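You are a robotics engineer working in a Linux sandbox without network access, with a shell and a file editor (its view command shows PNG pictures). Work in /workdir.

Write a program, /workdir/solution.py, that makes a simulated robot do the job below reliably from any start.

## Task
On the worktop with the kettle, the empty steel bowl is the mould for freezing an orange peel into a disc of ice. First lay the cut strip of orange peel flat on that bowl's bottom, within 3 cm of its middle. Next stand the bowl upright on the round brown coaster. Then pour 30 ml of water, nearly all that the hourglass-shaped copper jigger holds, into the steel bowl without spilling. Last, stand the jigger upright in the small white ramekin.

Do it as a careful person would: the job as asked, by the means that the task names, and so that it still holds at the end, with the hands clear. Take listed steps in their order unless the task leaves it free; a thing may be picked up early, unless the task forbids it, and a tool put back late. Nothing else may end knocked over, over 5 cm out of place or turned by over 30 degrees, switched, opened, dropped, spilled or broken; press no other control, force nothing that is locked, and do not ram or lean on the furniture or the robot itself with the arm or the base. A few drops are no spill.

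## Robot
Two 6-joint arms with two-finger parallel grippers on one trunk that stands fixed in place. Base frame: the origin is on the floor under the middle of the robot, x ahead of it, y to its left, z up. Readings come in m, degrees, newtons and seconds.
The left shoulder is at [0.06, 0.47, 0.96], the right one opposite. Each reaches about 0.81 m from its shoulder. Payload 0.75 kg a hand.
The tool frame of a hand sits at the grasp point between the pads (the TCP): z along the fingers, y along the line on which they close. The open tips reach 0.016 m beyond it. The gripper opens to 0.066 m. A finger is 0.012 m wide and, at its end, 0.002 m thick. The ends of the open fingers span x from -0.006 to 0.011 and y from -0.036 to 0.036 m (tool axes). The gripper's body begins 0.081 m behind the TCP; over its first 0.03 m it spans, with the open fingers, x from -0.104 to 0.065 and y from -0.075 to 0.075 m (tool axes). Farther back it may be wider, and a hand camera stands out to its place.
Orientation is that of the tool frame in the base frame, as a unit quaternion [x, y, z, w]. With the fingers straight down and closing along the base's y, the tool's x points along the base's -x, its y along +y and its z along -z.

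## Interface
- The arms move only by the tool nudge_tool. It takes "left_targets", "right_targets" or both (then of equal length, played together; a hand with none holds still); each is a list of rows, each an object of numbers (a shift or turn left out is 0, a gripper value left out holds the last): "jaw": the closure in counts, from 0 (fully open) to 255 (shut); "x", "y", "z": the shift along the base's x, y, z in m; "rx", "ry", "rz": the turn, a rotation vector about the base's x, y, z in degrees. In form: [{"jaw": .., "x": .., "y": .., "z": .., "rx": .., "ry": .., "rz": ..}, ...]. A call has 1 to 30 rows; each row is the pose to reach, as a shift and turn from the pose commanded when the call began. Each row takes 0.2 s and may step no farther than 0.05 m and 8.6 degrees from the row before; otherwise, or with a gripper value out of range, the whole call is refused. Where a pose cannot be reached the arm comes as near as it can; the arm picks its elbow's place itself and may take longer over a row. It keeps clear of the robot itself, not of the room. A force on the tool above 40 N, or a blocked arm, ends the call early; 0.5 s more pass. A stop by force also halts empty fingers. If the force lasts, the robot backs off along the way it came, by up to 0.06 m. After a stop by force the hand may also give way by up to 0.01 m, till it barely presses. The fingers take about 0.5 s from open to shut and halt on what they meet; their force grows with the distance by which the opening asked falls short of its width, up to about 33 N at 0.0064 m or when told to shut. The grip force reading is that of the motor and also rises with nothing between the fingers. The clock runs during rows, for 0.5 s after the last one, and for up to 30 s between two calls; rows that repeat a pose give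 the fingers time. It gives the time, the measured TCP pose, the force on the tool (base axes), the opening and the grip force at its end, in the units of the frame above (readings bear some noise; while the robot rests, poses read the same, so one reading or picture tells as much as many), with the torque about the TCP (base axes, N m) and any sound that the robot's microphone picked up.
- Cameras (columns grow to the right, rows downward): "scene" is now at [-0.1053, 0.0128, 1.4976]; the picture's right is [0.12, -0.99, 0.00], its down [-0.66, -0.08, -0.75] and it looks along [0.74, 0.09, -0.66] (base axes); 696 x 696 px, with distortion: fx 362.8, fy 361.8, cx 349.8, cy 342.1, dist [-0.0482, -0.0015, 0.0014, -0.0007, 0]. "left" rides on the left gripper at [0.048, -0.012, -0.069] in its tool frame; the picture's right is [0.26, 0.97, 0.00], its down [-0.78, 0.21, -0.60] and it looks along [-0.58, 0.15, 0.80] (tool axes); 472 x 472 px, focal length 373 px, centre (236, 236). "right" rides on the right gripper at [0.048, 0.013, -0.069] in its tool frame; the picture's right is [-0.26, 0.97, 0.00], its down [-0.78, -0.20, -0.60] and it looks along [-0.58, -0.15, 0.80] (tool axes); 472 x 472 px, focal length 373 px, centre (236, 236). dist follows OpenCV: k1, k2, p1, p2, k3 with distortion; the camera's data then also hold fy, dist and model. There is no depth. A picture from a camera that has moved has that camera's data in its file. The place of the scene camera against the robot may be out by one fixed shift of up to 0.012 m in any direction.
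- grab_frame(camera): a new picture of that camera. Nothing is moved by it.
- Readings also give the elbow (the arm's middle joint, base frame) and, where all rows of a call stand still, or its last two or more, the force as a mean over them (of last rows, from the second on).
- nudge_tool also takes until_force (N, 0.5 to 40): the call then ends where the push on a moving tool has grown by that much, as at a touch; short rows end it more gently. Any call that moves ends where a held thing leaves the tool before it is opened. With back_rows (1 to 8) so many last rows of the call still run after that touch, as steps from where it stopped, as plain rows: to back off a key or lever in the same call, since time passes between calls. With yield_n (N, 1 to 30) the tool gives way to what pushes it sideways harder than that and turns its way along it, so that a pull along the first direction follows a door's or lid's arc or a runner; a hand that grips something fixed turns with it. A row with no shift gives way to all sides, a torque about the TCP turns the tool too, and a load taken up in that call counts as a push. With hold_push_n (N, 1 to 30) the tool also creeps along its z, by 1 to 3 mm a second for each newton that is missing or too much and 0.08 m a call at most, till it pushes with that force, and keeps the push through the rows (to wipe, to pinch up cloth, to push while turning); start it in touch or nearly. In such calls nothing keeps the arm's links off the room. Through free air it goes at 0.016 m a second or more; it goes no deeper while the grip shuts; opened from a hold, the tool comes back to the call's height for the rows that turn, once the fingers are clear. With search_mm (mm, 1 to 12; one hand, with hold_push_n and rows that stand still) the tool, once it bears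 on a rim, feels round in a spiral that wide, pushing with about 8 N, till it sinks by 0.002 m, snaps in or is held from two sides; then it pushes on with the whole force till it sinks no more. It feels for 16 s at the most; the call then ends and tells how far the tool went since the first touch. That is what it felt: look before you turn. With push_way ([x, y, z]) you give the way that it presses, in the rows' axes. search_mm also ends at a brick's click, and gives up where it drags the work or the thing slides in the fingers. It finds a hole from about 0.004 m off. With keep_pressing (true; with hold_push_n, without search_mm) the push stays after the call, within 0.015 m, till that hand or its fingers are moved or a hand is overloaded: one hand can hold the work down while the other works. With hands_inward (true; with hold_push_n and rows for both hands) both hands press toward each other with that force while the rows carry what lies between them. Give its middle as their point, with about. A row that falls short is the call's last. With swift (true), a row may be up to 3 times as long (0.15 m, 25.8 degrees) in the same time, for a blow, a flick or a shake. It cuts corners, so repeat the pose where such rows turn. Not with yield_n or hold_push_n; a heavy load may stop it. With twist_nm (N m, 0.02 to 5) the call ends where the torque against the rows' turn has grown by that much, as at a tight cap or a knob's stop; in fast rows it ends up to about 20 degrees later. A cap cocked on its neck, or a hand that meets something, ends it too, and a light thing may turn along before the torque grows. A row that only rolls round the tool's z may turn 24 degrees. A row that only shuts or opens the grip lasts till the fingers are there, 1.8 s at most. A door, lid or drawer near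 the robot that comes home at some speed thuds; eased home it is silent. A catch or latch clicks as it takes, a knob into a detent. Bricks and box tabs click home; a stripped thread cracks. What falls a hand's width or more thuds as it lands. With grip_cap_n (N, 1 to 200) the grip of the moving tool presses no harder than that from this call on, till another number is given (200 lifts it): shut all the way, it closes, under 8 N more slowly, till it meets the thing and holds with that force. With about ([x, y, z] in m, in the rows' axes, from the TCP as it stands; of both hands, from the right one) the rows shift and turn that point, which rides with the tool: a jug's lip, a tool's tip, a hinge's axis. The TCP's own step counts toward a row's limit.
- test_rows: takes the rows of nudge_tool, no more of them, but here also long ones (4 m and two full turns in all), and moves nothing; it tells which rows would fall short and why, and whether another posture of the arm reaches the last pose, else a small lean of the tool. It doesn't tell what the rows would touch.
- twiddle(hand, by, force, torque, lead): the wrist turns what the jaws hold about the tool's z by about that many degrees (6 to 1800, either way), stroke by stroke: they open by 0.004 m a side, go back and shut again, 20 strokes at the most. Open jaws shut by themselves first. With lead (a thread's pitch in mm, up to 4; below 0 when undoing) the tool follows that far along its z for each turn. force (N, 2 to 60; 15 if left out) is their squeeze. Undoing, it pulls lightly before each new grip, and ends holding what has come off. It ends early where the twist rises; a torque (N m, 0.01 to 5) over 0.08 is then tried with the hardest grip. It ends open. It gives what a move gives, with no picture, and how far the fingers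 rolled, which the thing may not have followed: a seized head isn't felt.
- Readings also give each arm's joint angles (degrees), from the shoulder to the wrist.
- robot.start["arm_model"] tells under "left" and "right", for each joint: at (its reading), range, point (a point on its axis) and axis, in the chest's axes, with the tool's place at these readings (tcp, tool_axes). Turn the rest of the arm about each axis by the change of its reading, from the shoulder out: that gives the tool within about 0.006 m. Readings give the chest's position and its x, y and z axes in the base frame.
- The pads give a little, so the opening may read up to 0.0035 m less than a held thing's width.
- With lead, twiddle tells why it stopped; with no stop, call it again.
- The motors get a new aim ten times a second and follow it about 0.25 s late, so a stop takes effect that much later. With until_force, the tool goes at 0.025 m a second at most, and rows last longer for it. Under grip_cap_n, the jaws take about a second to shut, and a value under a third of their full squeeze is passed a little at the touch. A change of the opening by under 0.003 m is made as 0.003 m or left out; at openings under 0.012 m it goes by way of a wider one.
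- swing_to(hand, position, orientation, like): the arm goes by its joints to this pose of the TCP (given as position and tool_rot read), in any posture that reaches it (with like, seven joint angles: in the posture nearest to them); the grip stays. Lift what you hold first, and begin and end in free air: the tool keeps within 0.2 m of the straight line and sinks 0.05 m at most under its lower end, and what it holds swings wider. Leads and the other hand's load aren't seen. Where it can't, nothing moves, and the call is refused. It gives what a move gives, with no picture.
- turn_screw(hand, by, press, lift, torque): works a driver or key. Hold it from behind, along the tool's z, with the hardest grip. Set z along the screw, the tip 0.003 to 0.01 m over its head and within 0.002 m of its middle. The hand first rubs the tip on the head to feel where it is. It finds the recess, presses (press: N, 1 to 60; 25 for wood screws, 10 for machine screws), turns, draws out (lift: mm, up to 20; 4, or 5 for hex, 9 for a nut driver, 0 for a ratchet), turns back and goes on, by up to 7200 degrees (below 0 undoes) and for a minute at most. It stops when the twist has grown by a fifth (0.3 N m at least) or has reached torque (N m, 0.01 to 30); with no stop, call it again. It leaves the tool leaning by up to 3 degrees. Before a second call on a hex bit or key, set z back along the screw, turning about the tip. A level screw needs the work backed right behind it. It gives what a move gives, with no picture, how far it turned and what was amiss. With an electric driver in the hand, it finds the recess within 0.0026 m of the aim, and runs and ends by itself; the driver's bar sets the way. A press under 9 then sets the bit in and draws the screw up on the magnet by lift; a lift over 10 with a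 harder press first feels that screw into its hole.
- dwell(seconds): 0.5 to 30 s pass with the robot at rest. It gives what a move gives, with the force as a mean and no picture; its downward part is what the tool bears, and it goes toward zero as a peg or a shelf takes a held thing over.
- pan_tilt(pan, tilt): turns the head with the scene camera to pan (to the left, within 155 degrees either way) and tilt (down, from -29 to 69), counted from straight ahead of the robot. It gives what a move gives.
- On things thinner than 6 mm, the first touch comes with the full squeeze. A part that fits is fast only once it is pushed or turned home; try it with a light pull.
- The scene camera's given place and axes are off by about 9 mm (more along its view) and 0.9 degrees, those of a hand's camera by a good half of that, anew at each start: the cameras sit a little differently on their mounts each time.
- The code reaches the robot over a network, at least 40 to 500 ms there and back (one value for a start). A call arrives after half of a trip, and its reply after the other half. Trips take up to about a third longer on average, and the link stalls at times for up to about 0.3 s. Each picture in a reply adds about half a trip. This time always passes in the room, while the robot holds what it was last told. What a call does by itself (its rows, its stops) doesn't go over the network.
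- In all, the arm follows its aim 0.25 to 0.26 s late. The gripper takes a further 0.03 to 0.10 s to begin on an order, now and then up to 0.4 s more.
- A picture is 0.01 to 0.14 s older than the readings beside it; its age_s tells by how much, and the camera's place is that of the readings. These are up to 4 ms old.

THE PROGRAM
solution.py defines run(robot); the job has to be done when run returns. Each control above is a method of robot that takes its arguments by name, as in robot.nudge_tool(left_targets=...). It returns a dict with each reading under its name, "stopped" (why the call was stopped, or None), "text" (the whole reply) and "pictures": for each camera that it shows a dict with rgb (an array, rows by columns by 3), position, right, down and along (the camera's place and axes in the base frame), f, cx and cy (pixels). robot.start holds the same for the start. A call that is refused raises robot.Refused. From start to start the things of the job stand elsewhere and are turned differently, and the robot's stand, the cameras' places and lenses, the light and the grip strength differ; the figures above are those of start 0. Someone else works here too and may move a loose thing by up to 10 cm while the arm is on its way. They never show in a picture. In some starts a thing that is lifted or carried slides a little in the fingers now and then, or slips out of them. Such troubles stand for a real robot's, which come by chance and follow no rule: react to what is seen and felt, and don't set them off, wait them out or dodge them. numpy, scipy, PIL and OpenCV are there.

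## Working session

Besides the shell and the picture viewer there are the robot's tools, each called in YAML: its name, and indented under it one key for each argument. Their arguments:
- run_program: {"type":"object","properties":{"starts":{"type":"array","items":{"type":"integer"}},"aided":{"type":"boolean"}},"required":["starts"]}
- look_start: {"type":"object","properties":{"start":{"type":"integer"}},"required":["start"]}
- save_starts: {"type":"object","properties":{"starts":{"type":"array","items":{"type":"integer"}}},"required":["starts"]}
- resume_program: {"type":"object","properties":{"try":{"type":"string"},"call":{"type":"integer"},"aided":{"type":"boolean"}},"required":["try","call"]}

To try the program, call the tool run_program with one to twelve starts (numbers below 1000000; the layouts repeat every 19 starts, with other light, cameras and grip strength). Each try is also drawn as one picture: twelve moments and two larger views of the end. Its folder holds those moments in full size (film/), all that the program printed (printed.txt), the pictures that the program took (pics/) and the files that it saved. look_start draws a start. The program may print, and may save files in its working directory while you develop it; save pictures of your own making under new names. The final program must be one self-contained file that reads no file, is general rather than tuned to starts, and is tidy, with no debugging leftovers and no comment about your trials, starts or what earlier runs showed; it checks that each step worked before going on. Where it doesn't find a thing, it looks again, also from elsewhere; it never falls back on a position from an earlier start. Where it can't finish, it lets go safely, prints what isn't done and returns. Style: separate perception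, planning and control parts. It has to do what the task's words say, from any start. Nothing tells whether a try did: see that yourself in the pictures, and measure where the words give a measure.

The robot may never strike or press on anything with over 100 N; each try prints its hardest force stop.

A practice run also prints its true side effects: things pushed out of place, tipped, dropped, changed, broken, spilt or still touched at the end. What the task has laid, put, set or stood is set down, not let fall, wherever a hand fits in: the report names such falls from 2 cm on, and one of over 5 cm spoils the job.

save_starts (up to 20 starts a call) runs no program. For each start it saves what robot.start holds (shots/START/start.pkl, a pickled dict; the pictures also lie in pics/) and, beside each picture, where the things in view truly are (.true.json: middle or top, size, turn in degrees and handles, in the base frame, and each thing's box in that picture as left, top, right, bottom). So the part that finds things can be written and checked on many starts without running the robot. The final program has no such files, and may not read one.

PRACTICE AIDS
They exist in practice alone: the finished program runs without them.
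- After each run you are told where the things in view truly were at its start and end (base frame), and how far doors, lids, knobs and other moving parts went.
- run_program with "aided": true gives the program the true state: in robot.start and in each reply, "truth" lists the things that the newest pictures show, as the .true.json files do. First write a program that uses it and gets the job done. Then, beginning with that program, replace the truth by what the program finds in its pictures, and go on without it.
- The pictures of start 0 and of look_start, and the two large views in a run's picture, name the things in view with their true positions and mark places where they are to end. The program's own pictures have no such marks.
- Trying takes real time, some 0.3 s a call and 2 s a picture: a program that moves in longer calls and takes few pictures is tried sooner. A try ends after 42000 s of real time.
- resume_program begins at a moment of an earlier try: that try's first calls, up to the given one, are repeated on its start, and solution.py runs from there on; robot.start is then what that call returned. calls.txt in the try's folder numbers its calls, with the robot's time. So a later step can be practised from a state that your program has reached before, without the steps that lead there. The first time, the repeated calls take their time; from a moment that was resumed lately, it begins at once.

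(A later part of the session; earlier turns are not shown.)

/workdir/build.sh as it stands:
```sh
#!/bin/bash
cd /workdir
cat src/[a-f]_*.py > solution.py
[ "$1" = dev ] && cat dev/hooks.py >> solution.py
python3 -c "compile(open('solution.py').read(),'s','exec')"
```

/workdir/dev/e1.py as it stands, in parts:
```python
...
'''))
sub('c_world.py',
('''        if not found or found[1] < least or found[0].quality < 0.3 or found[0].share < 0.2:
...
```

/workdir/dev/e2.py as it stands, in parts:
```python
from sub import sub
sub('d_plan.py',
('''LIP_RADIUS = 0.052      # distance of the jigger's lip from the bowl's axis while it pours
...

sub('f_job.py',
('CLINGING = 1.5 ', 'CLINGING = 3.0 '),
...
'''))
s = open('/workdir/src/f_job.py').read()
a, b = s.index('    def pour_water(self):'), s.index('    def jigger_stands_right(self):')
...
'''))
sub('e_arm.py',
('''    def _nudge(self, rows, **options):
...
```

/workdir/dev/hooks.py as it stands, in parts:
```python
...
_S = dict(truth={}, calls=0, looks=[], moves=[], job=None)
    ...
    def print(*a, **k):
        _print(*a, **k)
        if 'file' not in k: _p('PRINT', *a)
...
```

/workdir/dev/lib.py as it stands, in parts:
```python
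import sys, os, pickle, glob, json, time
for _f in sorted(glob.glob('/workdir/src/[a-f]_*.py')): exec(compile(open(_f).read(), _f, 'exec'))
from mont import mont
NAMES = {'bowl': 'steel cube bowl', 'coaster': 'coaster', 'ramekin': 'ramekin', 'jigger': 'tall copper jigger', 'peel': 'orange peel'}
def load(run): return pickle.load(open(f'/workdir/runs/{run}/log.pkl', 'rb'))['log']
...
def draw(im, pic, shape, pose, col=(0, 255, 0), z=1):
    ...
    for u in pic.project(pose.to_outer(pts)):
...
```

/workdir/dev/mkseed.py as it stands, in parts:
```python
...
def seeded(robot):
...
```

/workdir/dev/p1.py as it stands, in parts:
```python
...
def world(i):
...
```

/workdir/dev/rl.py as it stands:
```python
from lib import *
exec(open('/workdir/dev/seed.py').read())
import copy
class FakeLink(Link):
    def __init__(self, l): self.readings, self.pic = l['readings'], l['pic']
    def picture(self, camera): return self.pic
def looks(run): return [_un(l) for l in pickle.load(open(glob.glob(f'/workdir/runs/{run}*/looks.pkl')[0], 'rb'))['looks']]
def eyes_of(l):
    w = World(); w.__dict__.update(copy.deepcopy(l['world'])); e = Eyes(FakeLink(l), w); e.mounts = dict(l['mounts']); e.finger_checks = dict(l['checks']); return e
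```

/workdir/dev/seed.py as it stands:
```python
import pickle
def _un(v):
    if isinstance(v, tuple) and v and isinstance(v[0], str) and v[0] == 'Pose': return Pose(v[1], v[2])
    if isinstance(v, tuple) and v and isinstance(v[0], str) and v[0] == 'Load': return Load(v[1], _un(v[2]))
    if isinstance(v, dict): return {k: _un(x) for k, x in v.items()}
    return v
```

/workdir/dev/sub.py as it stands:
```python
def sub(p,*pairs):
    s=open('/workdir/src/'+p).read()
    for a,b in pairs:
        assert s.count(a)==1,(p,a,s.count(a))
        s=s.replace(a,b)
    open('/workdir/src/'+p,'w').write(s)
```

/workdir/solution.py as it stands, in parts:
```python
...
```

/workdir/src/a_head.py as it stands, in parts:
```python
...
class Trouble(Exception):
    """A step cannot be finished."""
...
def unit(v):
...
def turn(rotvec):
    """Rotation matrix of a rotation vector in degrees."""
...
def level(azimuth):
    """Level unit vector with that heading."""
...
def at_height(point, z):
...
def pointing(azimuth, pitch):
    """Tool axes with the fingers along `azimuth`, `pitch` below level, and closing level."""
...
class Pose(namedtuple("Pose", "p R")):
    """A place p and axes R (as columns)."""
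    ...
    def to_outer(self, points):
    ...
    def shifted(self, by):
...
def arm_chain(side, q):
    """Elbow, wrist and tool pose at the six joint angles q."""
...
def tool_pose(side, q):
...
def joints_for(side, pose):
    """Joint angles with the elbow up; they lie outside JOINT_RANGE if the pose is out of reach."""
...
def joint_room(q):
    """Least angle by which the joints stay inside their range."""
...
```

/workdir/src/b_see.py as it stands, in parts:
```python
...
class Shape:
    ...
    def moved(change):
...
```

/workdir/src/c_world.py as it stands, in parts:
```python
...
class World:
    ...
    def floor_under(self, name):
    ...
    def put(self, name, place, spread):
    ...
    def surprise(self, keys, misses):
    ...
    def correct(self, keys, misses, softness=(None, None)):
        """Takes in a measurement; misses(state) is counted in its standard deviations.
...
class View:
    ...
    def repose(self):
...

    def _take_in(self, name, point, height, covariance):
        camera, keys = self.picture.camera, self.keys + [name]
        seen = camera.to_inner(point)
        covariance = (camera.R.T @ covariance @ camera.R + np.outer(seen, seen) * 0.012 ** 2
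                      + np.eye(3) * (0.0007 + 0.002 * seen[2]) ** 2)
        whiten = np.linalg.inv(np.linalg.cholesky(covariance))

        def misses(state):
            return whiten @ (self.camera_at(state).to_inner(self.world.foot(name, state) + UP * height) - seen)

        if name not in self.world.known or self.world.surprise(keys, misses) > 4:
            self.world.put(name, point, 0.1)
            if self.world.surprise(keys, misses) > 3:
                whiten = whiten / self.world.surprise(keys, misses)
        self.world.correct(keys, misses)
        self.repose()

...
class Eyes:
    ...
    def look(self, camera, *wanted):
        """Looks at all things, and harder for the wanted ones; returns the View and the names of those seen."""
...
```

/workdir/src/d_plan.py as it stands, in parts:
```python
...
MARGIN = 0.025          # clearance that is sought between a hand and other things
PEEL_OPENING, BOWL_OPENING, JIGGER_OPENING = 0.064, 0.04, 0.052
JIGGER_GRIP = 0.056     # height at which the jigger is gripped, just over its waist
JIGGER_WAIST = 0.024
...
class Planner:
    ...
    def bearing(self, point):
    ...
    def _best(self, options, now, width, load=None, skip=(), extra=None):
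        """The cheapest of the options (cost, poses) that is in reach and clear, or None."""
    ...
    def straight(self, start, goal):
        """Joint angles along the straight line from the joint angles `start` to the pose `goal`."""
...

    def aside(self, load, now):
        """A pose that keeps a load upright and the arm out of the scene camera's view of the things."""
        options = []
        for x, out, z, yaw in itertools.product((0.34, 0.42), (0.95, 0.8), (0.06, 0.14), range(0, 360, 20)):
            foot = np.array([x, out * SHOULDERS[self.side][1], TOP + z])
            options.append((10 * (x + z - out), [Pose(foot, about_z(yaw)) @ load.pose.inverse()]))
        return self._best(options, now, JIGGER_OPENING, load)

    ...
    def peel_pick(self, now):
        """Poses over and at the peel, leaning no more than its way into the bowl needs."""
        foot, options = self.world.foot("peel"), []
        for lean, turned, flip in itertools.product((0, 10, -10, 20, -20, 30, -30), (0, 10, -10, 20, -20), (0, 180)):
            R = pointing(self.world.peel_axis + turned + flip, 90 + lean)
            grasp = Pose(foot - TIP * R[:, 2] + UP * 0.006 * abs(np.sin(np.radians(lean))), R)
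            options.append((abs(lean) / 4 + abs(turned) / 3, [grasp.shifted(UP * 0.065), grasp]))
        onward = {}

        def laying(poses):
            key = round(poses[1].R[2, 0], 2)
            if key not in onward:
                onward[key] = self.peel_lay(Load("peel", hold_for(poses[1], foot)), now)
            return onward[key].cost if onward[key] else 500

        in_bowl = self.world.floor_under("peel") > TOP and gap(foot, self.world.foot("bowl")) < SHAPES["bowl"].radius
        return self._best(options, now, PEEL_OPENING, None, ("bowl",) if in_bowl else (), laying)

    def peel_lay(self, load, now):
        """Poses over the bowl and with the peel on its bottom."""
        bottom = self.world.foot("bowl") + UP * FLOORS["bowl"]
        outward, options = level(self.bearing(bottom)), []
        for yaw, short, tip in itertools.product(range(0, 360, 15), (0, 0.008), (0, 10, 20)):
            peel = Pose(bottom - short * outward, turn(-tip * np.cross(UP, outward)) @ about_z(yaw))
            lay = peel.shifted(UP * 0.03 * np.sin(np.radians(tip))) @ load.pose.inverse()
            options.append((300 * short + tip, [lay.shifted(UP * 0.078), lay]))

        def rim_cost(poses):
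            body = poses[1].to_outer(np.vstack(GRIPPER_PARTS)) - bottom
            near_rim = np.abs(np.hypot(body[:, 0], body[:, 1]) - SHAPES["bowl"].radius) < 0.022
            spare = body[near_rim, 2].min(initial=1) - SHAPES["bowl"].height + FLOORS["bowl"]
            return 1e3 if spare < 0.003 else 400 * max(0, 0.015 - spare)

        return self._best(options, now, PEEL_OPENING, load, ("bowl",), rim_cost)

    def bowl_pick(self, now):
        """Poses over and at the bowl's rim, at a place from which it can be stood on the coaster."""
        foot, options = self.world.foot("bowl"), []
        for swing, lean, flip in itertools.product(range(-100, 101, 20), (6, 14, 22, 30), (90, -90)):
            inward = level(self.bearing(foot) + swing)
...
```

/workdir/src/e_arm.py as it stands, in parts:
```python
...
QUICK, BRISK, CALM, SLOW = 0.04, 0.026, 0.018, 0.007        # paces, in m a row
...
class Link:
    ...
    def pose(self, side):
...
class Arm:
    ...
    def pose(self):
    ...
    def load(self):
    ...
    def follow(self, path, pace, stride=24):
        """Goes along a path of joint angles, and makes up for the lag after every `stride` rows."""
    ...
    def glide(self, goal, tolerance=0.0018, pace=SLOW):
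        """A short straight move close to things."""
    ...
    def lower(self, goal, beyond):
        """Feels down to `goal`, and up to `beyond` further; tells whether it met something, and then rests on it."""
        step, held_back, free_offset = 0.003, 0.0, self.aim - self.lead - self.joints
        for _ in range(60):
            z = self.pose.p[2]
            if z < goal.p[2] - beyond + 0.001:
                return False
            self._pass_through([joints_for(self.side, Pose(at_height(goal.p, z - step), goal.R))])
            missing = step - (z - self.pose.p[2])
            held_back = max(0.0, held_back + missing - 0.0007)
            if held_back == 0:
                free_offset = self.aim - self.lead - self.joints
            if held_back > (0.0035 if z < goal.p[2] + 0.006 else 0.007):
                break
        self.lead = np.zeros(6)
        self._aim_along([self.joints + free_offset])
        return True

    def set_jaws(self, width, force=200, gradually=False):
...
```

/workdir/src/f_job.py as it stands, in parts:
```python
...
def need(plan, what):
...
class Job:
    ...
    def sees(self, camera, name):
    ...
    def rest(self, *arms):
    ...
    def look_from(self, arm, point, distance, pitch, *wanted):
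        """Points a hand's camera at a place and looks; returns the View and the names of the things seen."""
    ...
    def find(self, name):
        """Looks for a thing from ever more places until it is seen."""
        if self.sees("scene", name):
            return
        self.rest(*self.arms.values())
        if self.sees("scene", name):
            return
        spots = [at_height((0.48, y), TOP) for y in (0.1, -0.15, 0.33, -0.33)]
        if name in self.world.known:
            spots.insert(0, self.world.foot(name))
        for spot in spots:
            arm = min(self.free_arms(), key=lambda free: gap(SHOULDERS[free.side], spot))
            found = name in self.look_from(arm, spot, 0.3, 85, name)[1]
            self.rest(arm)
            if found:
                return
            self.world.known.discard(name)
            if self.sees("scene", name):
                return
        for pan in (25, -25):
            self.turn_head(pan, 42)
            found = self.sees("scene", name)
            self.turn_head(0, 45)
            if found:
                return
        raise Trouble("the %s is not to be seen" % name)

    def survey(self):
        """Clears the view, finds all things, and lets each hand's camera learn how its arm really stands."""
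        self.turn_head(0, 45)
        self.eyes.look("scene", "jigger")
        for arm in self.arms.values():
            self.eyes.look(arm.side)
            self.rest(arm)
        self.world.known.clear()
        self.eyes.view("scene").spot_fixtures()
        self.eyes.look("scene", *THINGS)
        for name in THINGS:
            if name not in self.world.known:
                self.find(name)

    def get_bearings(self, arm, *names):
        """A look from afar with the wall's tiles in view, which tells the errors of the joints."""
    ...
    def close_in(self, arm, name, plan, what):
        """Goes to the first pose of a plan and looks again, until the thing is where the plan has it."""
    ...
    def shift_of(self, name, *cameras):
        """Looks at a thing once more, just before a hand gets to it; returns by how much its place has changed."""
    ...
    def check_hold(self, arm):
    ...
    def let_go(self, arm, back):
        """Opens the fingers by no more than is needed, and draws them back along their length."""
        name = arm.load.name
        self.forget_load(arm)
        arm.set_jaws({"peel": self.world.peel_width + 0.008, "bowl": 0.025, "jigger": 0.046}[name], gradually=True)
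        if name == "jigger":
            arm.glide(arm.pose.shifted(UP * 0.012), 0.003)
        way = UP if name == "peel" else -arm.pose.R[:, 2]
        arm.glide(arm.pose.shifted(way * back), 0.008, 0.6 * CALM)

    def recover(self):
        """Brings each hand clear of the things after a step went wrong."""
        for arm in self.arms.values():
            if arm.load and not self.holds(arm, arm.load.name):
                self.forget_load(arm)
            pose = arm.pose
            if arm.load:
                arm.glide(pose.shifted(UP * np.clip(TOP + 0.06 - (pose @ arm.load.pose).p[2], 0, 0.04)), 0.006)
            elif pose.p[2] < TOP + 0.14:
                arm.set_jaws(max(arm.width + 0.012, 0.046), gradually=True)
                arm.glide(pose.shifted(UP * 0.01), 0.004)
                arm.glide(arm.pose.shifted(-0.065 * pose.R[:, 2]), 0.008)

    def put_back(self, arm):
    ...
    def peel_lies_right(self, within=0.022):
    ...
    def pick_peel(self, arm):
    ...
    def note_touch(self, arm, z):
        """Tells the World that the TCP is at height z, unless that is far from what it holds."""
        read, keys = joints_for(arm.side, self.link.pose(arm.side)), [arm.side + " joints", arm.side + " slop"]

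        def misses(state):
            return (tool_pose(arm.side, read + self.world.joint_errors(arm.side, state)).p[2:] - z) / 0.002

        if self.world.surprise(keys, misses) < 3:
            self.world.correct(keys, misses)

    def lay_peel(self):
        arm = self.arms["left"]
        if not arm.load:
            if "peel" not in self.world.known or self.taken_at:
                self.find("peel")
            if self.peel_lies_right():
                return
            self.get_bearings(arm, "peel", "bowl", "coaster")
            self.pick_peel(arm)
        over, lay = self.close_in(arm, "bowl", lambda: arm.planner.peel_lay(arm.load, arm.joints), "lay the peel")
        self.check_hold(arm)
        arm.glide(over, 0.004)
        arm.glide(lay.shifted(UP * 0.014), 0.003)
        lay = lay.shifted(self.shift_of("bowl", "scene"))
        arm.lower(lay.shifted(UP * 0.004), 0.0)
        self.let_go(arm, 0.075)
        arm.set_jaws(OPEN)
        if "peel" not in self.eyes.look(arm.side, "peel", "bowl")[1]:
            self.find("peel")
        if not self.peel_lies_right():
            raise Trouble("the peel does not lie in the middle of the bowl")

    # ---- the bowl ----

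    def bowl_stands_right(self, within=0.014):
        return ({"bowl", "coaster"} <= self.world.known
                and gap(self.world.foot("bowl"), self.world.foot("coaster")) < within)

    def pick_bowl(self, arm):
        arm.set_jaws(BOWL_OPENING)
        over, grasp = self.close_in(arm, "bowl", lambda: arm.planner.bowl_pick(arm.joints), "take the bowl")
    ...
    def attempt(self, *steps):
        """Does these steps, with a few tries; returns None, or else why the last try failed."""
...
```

View /workdir/pics/v.png

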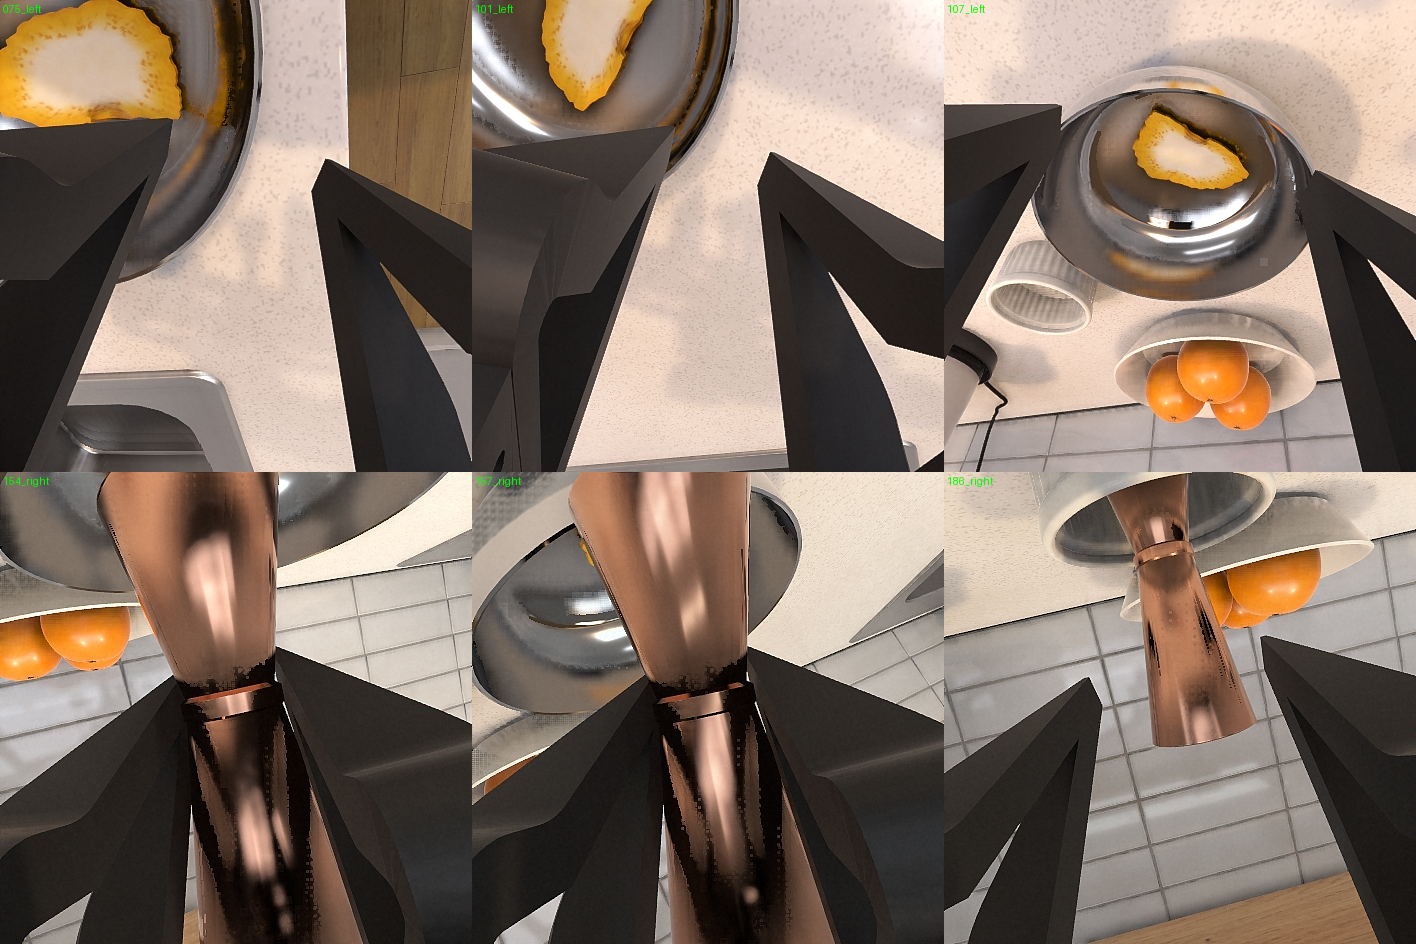

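```bash
cd /workdir/dev; cat > t2.py <<'EOF'
from rl import *
np.set_printoptions(suppress=True, linewidth=200, precision=2)
rows = []
for f in glob.glob('../runs/0*/looks.pkl'):
    if not any(k in f for k in ('012', '026')): continue
    M = pickle.load(open(f,'rb'))['moves']; last = {}
    for c, s, aim, lead, q, F, w in M:
        if s in last:
            dq = q - last[s]; P = tool_pose(s, q); reach = gap(arm_chain(s, q)[1], SHOULDERS[s])
            rows.append((reach, q[2], *dq[1:3], *(aim - q)[1:3], *lead[1:3], P.p[2]))
        last[s] = q
R = np.array(rows)
for lo, hi in ((.15,.3),(.3,.38),(.38,.44),(.44,.5),(.5,.54),(.54,.62)):
    m = (R[:,0] > lo) & (R[:,0] <= hi) & (R[:, 8] > 0.94); out = []
    for j in (0, 1):
        for sg in (-1, 1):
            k = m & (sg * R[:, 2 + j] > 0.15) & (sg * R[:, 6 + j] > 0)
            out.append('%3d %5.2f±%.2f' % (k.sum(), np.median(R[k, 4 + j]), R[k, 4 + j].std()) if k.any() else '-')
    print(lo, hi, ' | '.join(out))
EOF
python3 t2.py
```

```text
0.15 0.3  20 -1.52±0.66 |  16  0.14±0.51 |  16 -0.65±0.96 |  25  0.50±0.61
0.3 0.38  20 -1.52±0.48 |  27  0.78±0.49 |  15 -0.97±0.46 |  33  0.36±0.95
0.38 0.44  22 -1.83±0.52 |  20  0.59±0.46 |  25 -0.97±0.57 |  24 -0.16±0.61
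0.44 0.5  19 -1.97±0.67 |  38  0.18±0.64 |  35 -0.50±1.14 |  37  0.33±0.77
0.5 0.54  32 -2.64±0.44 |  36 -0.09±0.57 |  47 -0.33±1.16 |  54  0.39±0.90
0.54 0.62   6 -3.08±0.42 |  10 -1.26±1.69 |  12  2.79±3.63 |   6  3.05±1.08
```

```bash
cd /workdir/dev; cat > e3.py <<'EOF'
from sub import sub
sub('c_world.py',
('''            if name not in self.world.known:
                return 10
''', '''            if name not in self.world.known:
                return 0 if name == "peel" else 10
'''),
('''    def _take_in(self, name, point, height, covariance):
        camera''', '''    def _take_in(self, name, point, height, covariance):
        """Corrects the World by a measured point; only a clear sighting may tell it that a thing has moved."""
        camera'''),
('''        if name not in self.world.known or self.world.surprise(keys, misses) > 4:
            self.world.put(name, point, 0.1)
''', '''        if name not in self.world.known or self.world.surprise(keys, misses) > 4:
            sighting = self.sightings.get(name)
            if sighting and name in self.world.known and sighting.quality * min(sighting.share, 0.5) < 0.25:
                return False
            self.world.put(name, point, 0.1)
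'''),
('''        self.world.correct(keys, misses)
        self.repose()

    def _spot''', '''        self.world.correct(keys, misses)
        self.repose()
        return True

    def _spot'''),
('''        if found:
            self._take_in(name, *found)
        return bool(found)
''', '''        return bool(found) and self._take_in(name, *found)
'''))
sub('e_arm.py',
('''            if held_back > (0.0035 if z < goal.p[2] + 0.006 else 0.007):
''', '''            if held_back > np.interp(z - goal.p[2], (0.005, 0.015), (0.0035, 0.02)):     # joints stick at times
'''))
sub('d_plan.py',
('''        in_bowl = self.world.floor_under("peel") > TOP and gap(foot, self.world.foot("bowl")) < SHAPES["bowl"].radius
        return self._best(options, now, PEEL_OPENING, None, ("bowl",) if in_bowl else (), laying)
''', '''        return self._best(options, now, PEEL_OPENING, None, (), laying)

    def _rim_cost(self, poses):
        """Cost of the gripper's body coming near the bowl's rim at the second of these poses."""
        body = poses[1].to_outer(np.vstack(GRIPPER_PARTS)) - self.world.foot("bowl")
        near_rim = np.abs(np.hypot(body[:, 0], body[:, 1]) - SHAPES["bowl"].radius) < 0.022
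        spare = body[near_rim, 2].min(initial=1) - SHAPES["bowl"].height
        return 1e3 if spare < 0.003 else 400 * max(0, 0.015 - spare)
'''),
('''            options.append((300 * short + tip, [lay.shifted(UP * 0.078), lay]))

        def rim_cost(poses):
            body = poses[1].to_outer(np.vstack(GRIPPER_PARTS)) - bottom
            near_rim = np.abs(np.hypot(body[:, 0], body[:, 1]) - SHAPES["bowl"].radius) < 0.022
            spare = body[near_rim, 2].min(initial=1) - SHAPES["bowl"].height + FLOORS["bowl"]
            return 1e3 if spare < 0.003 else 400 * max(0, 0.015 - spare)

        return self._best(options, now, PEEL_OPENING, load, ("bowl",), rim_cost)
''', '''            options.append((300 * short + tip, [lay.shifted(UP * 0.078), lay]))
        return self._best(options, now, PEEL_OPENING, load, ("bowl",), self._rim_cost)

    def peel_slide(self, now):
        """Poses over a peel that lies in the bowl, with the fingertips on it, and with it in the bowl's middle."""
        foot, options = self.world.foot("peel"), []
        way = at_height(self.world.foot("bowl") - foot, 0)
        for lean, swing in itertools.product((0, 10, 20, 30), range(-90, 91, 30)):
            R = turn(-lean * level(self.bearing(foot) + 90)) @ pointing(self.bearing(foot) + swing, 90)
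            touch = Pose(foot + UP * 0.003 - TIP * R[:, 2], R)
            options.append((lean / 4 + 2 * abs(R[:, 1] @ unit(way)),
                            [touch.shifted(UP * 0.07 + way / 2), touch, touch.shifted(way)]))
        return self._best(options, now, SLIDE_OPENING, None, ("bowl",), self._rim_cost)
'''),
('''PEEL_OPENING, BOWL_OPENING, JIGGER_OPENING = 0.064, 0.04, 0.052
''', '''PEEL_OPENING, SLIDE_OPENING, BOWL_OPENING, JIGGER_OPENING = 0.066, 0.012, 0.04, 0.052
'''),
('''    def aside(self, load, now):
''', '''    def drawn_back(self, pose, by):
        """The pose that lies back along the fingers by that much, or as far as the arm reaches."""
        poses = [pose.shifted(-part * by * pose.R[:, 2]) for part in np.linspace(1, 0, 8)]
        return next((back for back in poses if joint_room(joints_for(self.side, back)) > -4), pose)

    def aside(self, load, now):
'''))
s = open('/workdir/src/f_job.py').read()
a, b = s.index('    def lay_peel(self):'), s.index('    # ---- the bowl ----')
s = s[:a] + '''    def set_peel_down(self, arm):
        over, lay = self.close_in(arm, "bowl", lambda: arm.planner.peel_lay(arm.load, arm.joints), "lay the peel")
        self.check_hold(arm)
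        arm.glide(over, 0.004)
        arm.glide(lay.shifted(UP * 0.014), 0.003)
        lay = lay.shifted(self.shift_of("bowl", "scene"))
        arm.lower(lay.shifted(UP * 0.005), 0.0)
        self.let_go(arm, 0.075)

    def slide_peel(self, arm):
        """Draws a peel that lies off the middle of the bowl there, under the fingertips."""
        arm.set_jaws(OPEN)
        self.close_in(arm, "peel", lambda: arm.planner.peel_slide(arm.joints), "slide the peel")
        over, touch, middle = need(arm.planner.peel_slide(arm.joints), "slide the peel")
        arm.set_jaws(SLIDE_OPENING)
        arm.glide(touch.shifted(UP * 0.014), 0.003)
        arm.lower(touch, 0.008)
        arm.follow(arm.planner.straight(arm.joints, Pose(at_height(middle.p, touch.p[2] - 0.003), middle.R)), SLOW, 3)
        arm.glide(middle.shifted(UP * 0.07), 0.008)
        arm.set_jaws(OPEN)

    def lay_peel(self):
        arm = self.arms["left"]
        if not arm.load:
            if self.taken_at:
                self.find("peel")
            if self.peel_lies_right():
                return
        if not arm.load and self.peel_lies_right(SHAPES["bowl"].radius):
            self.slide_peel(arm)
        else:
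            if not arm.load:
                self.get_bearings(arm, "peel", "bowl", "coaster")
                self.pick_peel(arm)
            self.set_peel_down(arm)
        if "peel" not in self.eyes.look(arm.side, "peel", "bowl")[1]:
            self.find("peel")
        if not self.peel_lies_right():
            raise Trouble("the peel does not lie in the middle of the bowl")

''' + s[b:]
open('/workdir/src/f_job.py', 'w').write(s)
sub('f_job.py',
('''        """Opens the fingers by no more than is needed, and draws them back along their length."""''',
 '''        """Opens the fingers, and draws them back along their length."""'''),
('{"peel": self.world.peel_width + 0.008, "bowl"', '{"peel": PEEL_OPENING, "bowl"'),
('''        way = UP if name == "peel" else -arm.pose.R[:, 2]
        arm.glide(arm.pose.shifted(way * back), 0.008, 0.6 * CALM)
''', '''        arm.glide(arm.planner.drawn_back(arm.pose, back), 0.008, 0.6 * CALM)
'''),
('''            elif pose.p[2] < TOP + 0.14:
''', '''            elif pose.p[2] < TOP + 0.09:
'''),
('''                arm.glide(arm.pose.shifted(-0.065 * pose.R[:, 2]), 0.008)
''', '''                arm.glide(arm.planner.drawn_back(arm.pose, 0.065), 0.008)
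'''),
('''        self.close_in(arm, "peel", lambda: arm.planner.peel_slide(arm.joints), "slide the peel")
        over, touch, middle = need(arm.planner.peel_slide(arm.joints), "slide the peel")
''', '''        _, touch, middle = self.close_in(arm, "peel", lambda: arm.planner.peel_slide(arm.joints), "slide the peel")
'''))
EOF
python3 e3.py; cat mkseed.py seed.py; python3 - <<'EOF'
from rl import *
for run, calls in (('026_start101', (92,)), ('026_start116', (99, 126, 135)), ('012', (107,))):
    for l in looks(run):
        if l['call'] in calls:
            e = eyes_of(l); v, seen = e.look(l['camera'], *l['wanted'], *(['peel'] if run == '012' else [])); w = e.world
            print(run, l['call'], {n: ((w.foot(n) - l['truth'][NAMES[n]]['centre'])[:2] * 1000).round() for n in seen}, w.peel_axis, w.peel_width)
EOF
```

```text
import sys, pickle, base64, zlib
run, call = sys.argv[1], int(sys.argv[2])
D = pickle.load(open(f'/workdir/runs/{run}/looks.pkl', 'rb'))
l = [l for l in D['looks'] if l['call'] >= call][0]
aims = {}
for m in D['moves']:
    if m[0] <= call: aims[m[1]] = (m[2], m[3])
S = dict(world=l['world'], mounts=l['mounts'], checks=l['checks'], aims=aims)
print(open('/workdir/dev/seed.py').read())
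print("import base64, zlib\n_SEED = _un(pickle.loads(zlib.decompress(base64.b64decode(%r))))" % base64.b64encode(zlib.compress(pickle.dumps(S))))
print('''
def seeded(robot):
    job = Job(robot)
    job.world.__dict__.update(_SEED['world']); job.eyes.mounts = _SEED['mounts']; job.eyes.finger_checks = _SEED['checks']
    for side, (aim, lead) in _SEED['aims'].items(): job.arms[side].aim, job.arms[side].lead = aim, lead
    return job
''')
import pickle
def _un(v):
    if isinstance(v, tuple) and v and isinstance(v[0], str) and v[0] == 'Pose': return Pose(v[1], v[2])
    if isinstance(v, tuple) and v and isinstance(v[0], str) and v[0] == 'Load': return Load(v[1], _un(v[2]))
    if isinstance(v, dict): return {k: _un(x) for k, x in v.items()}
    return v
026_start101 92 {'ramekin': array([ 5., -1.]), 'bowl': array([ 4., -2.]), 'peel': array([ 5., -0.])} 42.0 0.05422076115283242
026_start116 99 {'ramekin': array([ 2., -7.]), 'bowl': array([ 5., -6.]), 'peel': array([ 3., -3.]), 'jigger': array([ 4., -6.])} -14.0 0.045958933684737274
026_start116 126 {'jigger': array([ 5., -5.])} 28.0 0.044014169947555276
026_start116 135 {'bowl': array([ 0., 10.])} 28.0 0.044014169947555276
012 107 {'ramekin': array([ 2., -8.]), 'bowl': array([ 3., -7.]), 'peel': array([ 3., -7.])} 14.0 0.05061432394662364
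```

```bash
cd /workdir/dev; python3 - <<'EOF'
from sub import sub
sub('f_job.py', ('''        self.rest(arm)
        self.find("bowl")
        if not self.bowl_stands_right():''', '''        self.rest(arm)
        if "bowl" not in self.eyes.look("scene", "bowl", "coaster")[1]:
            self.find("bowl")
        if not self.bowl_stands_right():'''))
EOF
cd ..; python3 dev/mkseed.py 026_start115 57 > dev/s57.py; ./build.sh dev; cat dev/s57.py >> solution.py; cat >> solution.py <<'EOF'
def run(robot):
    job = _S['job'] = seeded(robot); job.taken_at['left'] = job.arms['left'].pose
    job.eyes.look('left', 'peel', 'bowl'); job.recover()
    print(job.attempt(job.lay_peel))
EOF
```

```text
(no output)
```

resume_program:
  try: "026_start115"
  call: 57
  aided: true

```text
start 115: the program ran to its end; ended at 92 s after 35 calls; force stops 0; side effects: none; picture: runs/028_start115/film.png
truly, at the start (base frame, m): orange peel middle [0.38, 0.18, 0.914]; steel cube bowl middle [0.559, 0.365, 0.938], turned 94.0 degrees; coaster middle [0.539, 0.169, 0.913], turned 123.0 degrees; tall copper jigger middle [0.314, -0.042, 0.971], turned 5.0 degrees; ramekin middle [0.549, -0.044, 0.933], turned 137.0 degrees; kettle switch middle [0.549, -0.403, 0.948], turned to 0.0 degrees (shut 0.0, open 14.0); kettle lid middle [0.623, -0.321, 1.125], turned to -0.0 degrees (shut 0.0, open 82.0); kettle middle [0.632, -0.348, 1.024], turned -70.0 degrees; kettle base middle [0.621, -0.318, 0.921], turned -70.0 degrees
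truly, at the end (base frame, m): orange peel middle [0.558, 0.359, 0.918]; steel cube bowl middle [0.562, 0.356, 0.938], turned 95.0 degrees; coaster middle [0.539, 0.169, 0.913], turned 123.0 degrees; tall copper jigger middle [0.314, -0.042, 0.971], turned 5.0 degrees; ramekin middle [0.549, -0.044, 0.933], turned 137.0 degrees; top sink run drawer middle [0.524, 0.205, 0.787], slid to 0.0 (shut 0.0, open 0.475); orange middle [0.711, 0.053, 0.953]; kettle switch middle [0.549, -0.403, 0.948], turned to 0.0 degrees (shut 0.0, open 14.0); kettle lid middle [0.623, -0.321, 1.125], turned to -0.0 degrees (shut 0.0, open 82.0); white fruit bowl middle [0.757, 0.035, 0.934], turned -90.0 degrees; second sink run drawer middle [0.524, 0.205, 0.641], slid to 0.0 (shut 0.0, open 0.475); orange middle [0.804, 0.051, 0.953]; kettle middle [0.632, -0.348, 1.024], turned -70.0 degrees; orange middle [0.756, -0.011, 0.953]
truly, parts that move: kettle switch turns from 0 (shut) to 14 (open) degrees: 0 at the start, 0 to 0 on the way, 0 at the end; kettle lid turns from 0 (shut) to 82 (open) degrees: -0 at the start, -0 to -0 on the way, -0 at the end; top sink run drawer slides from 0 (shut) to 475 (open) mm: 0 at the start, 0 to 0 on the way, 0 at the end; second sink run drawer slides from 0 (shut) to 475 (open) mm: 0 at the start, 0 to 0 on the way, 0 at the end; tap lever turns from 0 (shut) to 40 (open) degrees: 0 at the start, 0 to 0 on the way, 0 at the end
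None
```

```bash
cd /workdir; cut -c1-200 runs/028_start115/dev.txt
```

```text
[1 59s] look left ('peel', 'bowl') p(5 10) b(5 9) | d(0 -2 0)(0.1 -0.2 -0.5) je(-0.3 0.2 -0.3 3.3 -0.6 3.2) | b:0.41/0.93/0.29
[1 59s] >> recover
[2 61s]    jaws (0.0775,) 0.0655 0.1
[3 62s]    glide left [0.568 0.376 1.01 ] err (-0 0 2) 0.2
[6 66s]    glide left [0.567 0.376 1.068] err (1 -1 -1) 0.3
[6 66s] >> lay_peel
[6 66s] >> find
[7 66s] look scene ('peel',) p(9 9) b(5 8) c(5 5) j(6 0) r(6 1) | j:0.60/0.95/1.00 r:0.39/0.79/1.00 c:0.68/0.99/1.00 b:0.57/0.96/1.00
[8 67s]    jaws (0.066,) 0.0655 0.1
[10 70s]    travel left [0.563 0.394 1.002] err (-2 -1 4) q [ -9.  31.  55.  -0.  94. -93.]
[11 70s] look scene ('peel',) b(5 8) c(5 5) j(6 -0) r(6 1) | j:0.60/0.95/1.00 r:0.40/0.79/1.00 c:0.68/0.99/1.00 b:0.52/0.93/0.83
[12 70s] look left ('peel',) p(6 10) b(4 9) | d(-1 1 -0)(0.4 0.3 0.4) je(-0.3 0.3 -0.4 3.4 -0.3 2.7) | b:0.35/0.99/0.29
[13 72s]    jaws (0.012,) 0.0122 0.0
[17 77s]    glide left [0.557 0.417 0.946] err (-0 0 3) 0.5
[26 84s]    lower True err (1 -1 2)
[32 90s]    glide left [0.564 0.373 1.002] err (0 -1 -6) 0.8
[33 92s]    jaws (0.066,) 0.0658 0.1
[34 92s] look left ('peel', 'bowl') b(3 16) | d(0 3 1)(0.6 -0.2 -0.1) je(-0.2 0.1 -0.5 3.8 -0.2 3.0) | b:0.44/1.00/0.28
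[34 92s] >> find
[35 92s]    put peel [0.58  0.376 0.918] was [0.557 0.417 0.913]
[35 92s] look scene ('peel',) p(22 17) b(3 16) c(4 6) j(4 1) r(4 2) | j:0.60/0.95/1.00 r:0.41/0.81/1.00 c:0.67/0.99/1.00 b:0.53/0.94/0.80
```

```bash
cd /workdir/dev; python3 - <<'EOF'
from sub import sub
sub('f_job.py', ('''        arm.glide(middle.shifted(UP * 0.07), 0.008)
        arm.set_jaws(OPEN)
''', '''        for name in ("bowl", "peel"):
            self.world.put(name, self.world.foot("bowl"), 0.015)
        arm.glide(middle.shifted(UP * 0.07), 0.008)
'''),
('''        if "peel" not in self.eyes.look(arm.side, "peel", "bowl")[1]:
            self.find("peel")
''', '''        if not (self.sees(arm.side, "peel")
                or "peel" in self.look_from(arm, self.world.foot("bowl"), 0.22, 88, "peel", "bowl")[1]):
            self.find("peel")
'''))
EOF
cd ..; ./build.sh dev
```

```text
(no output)
```

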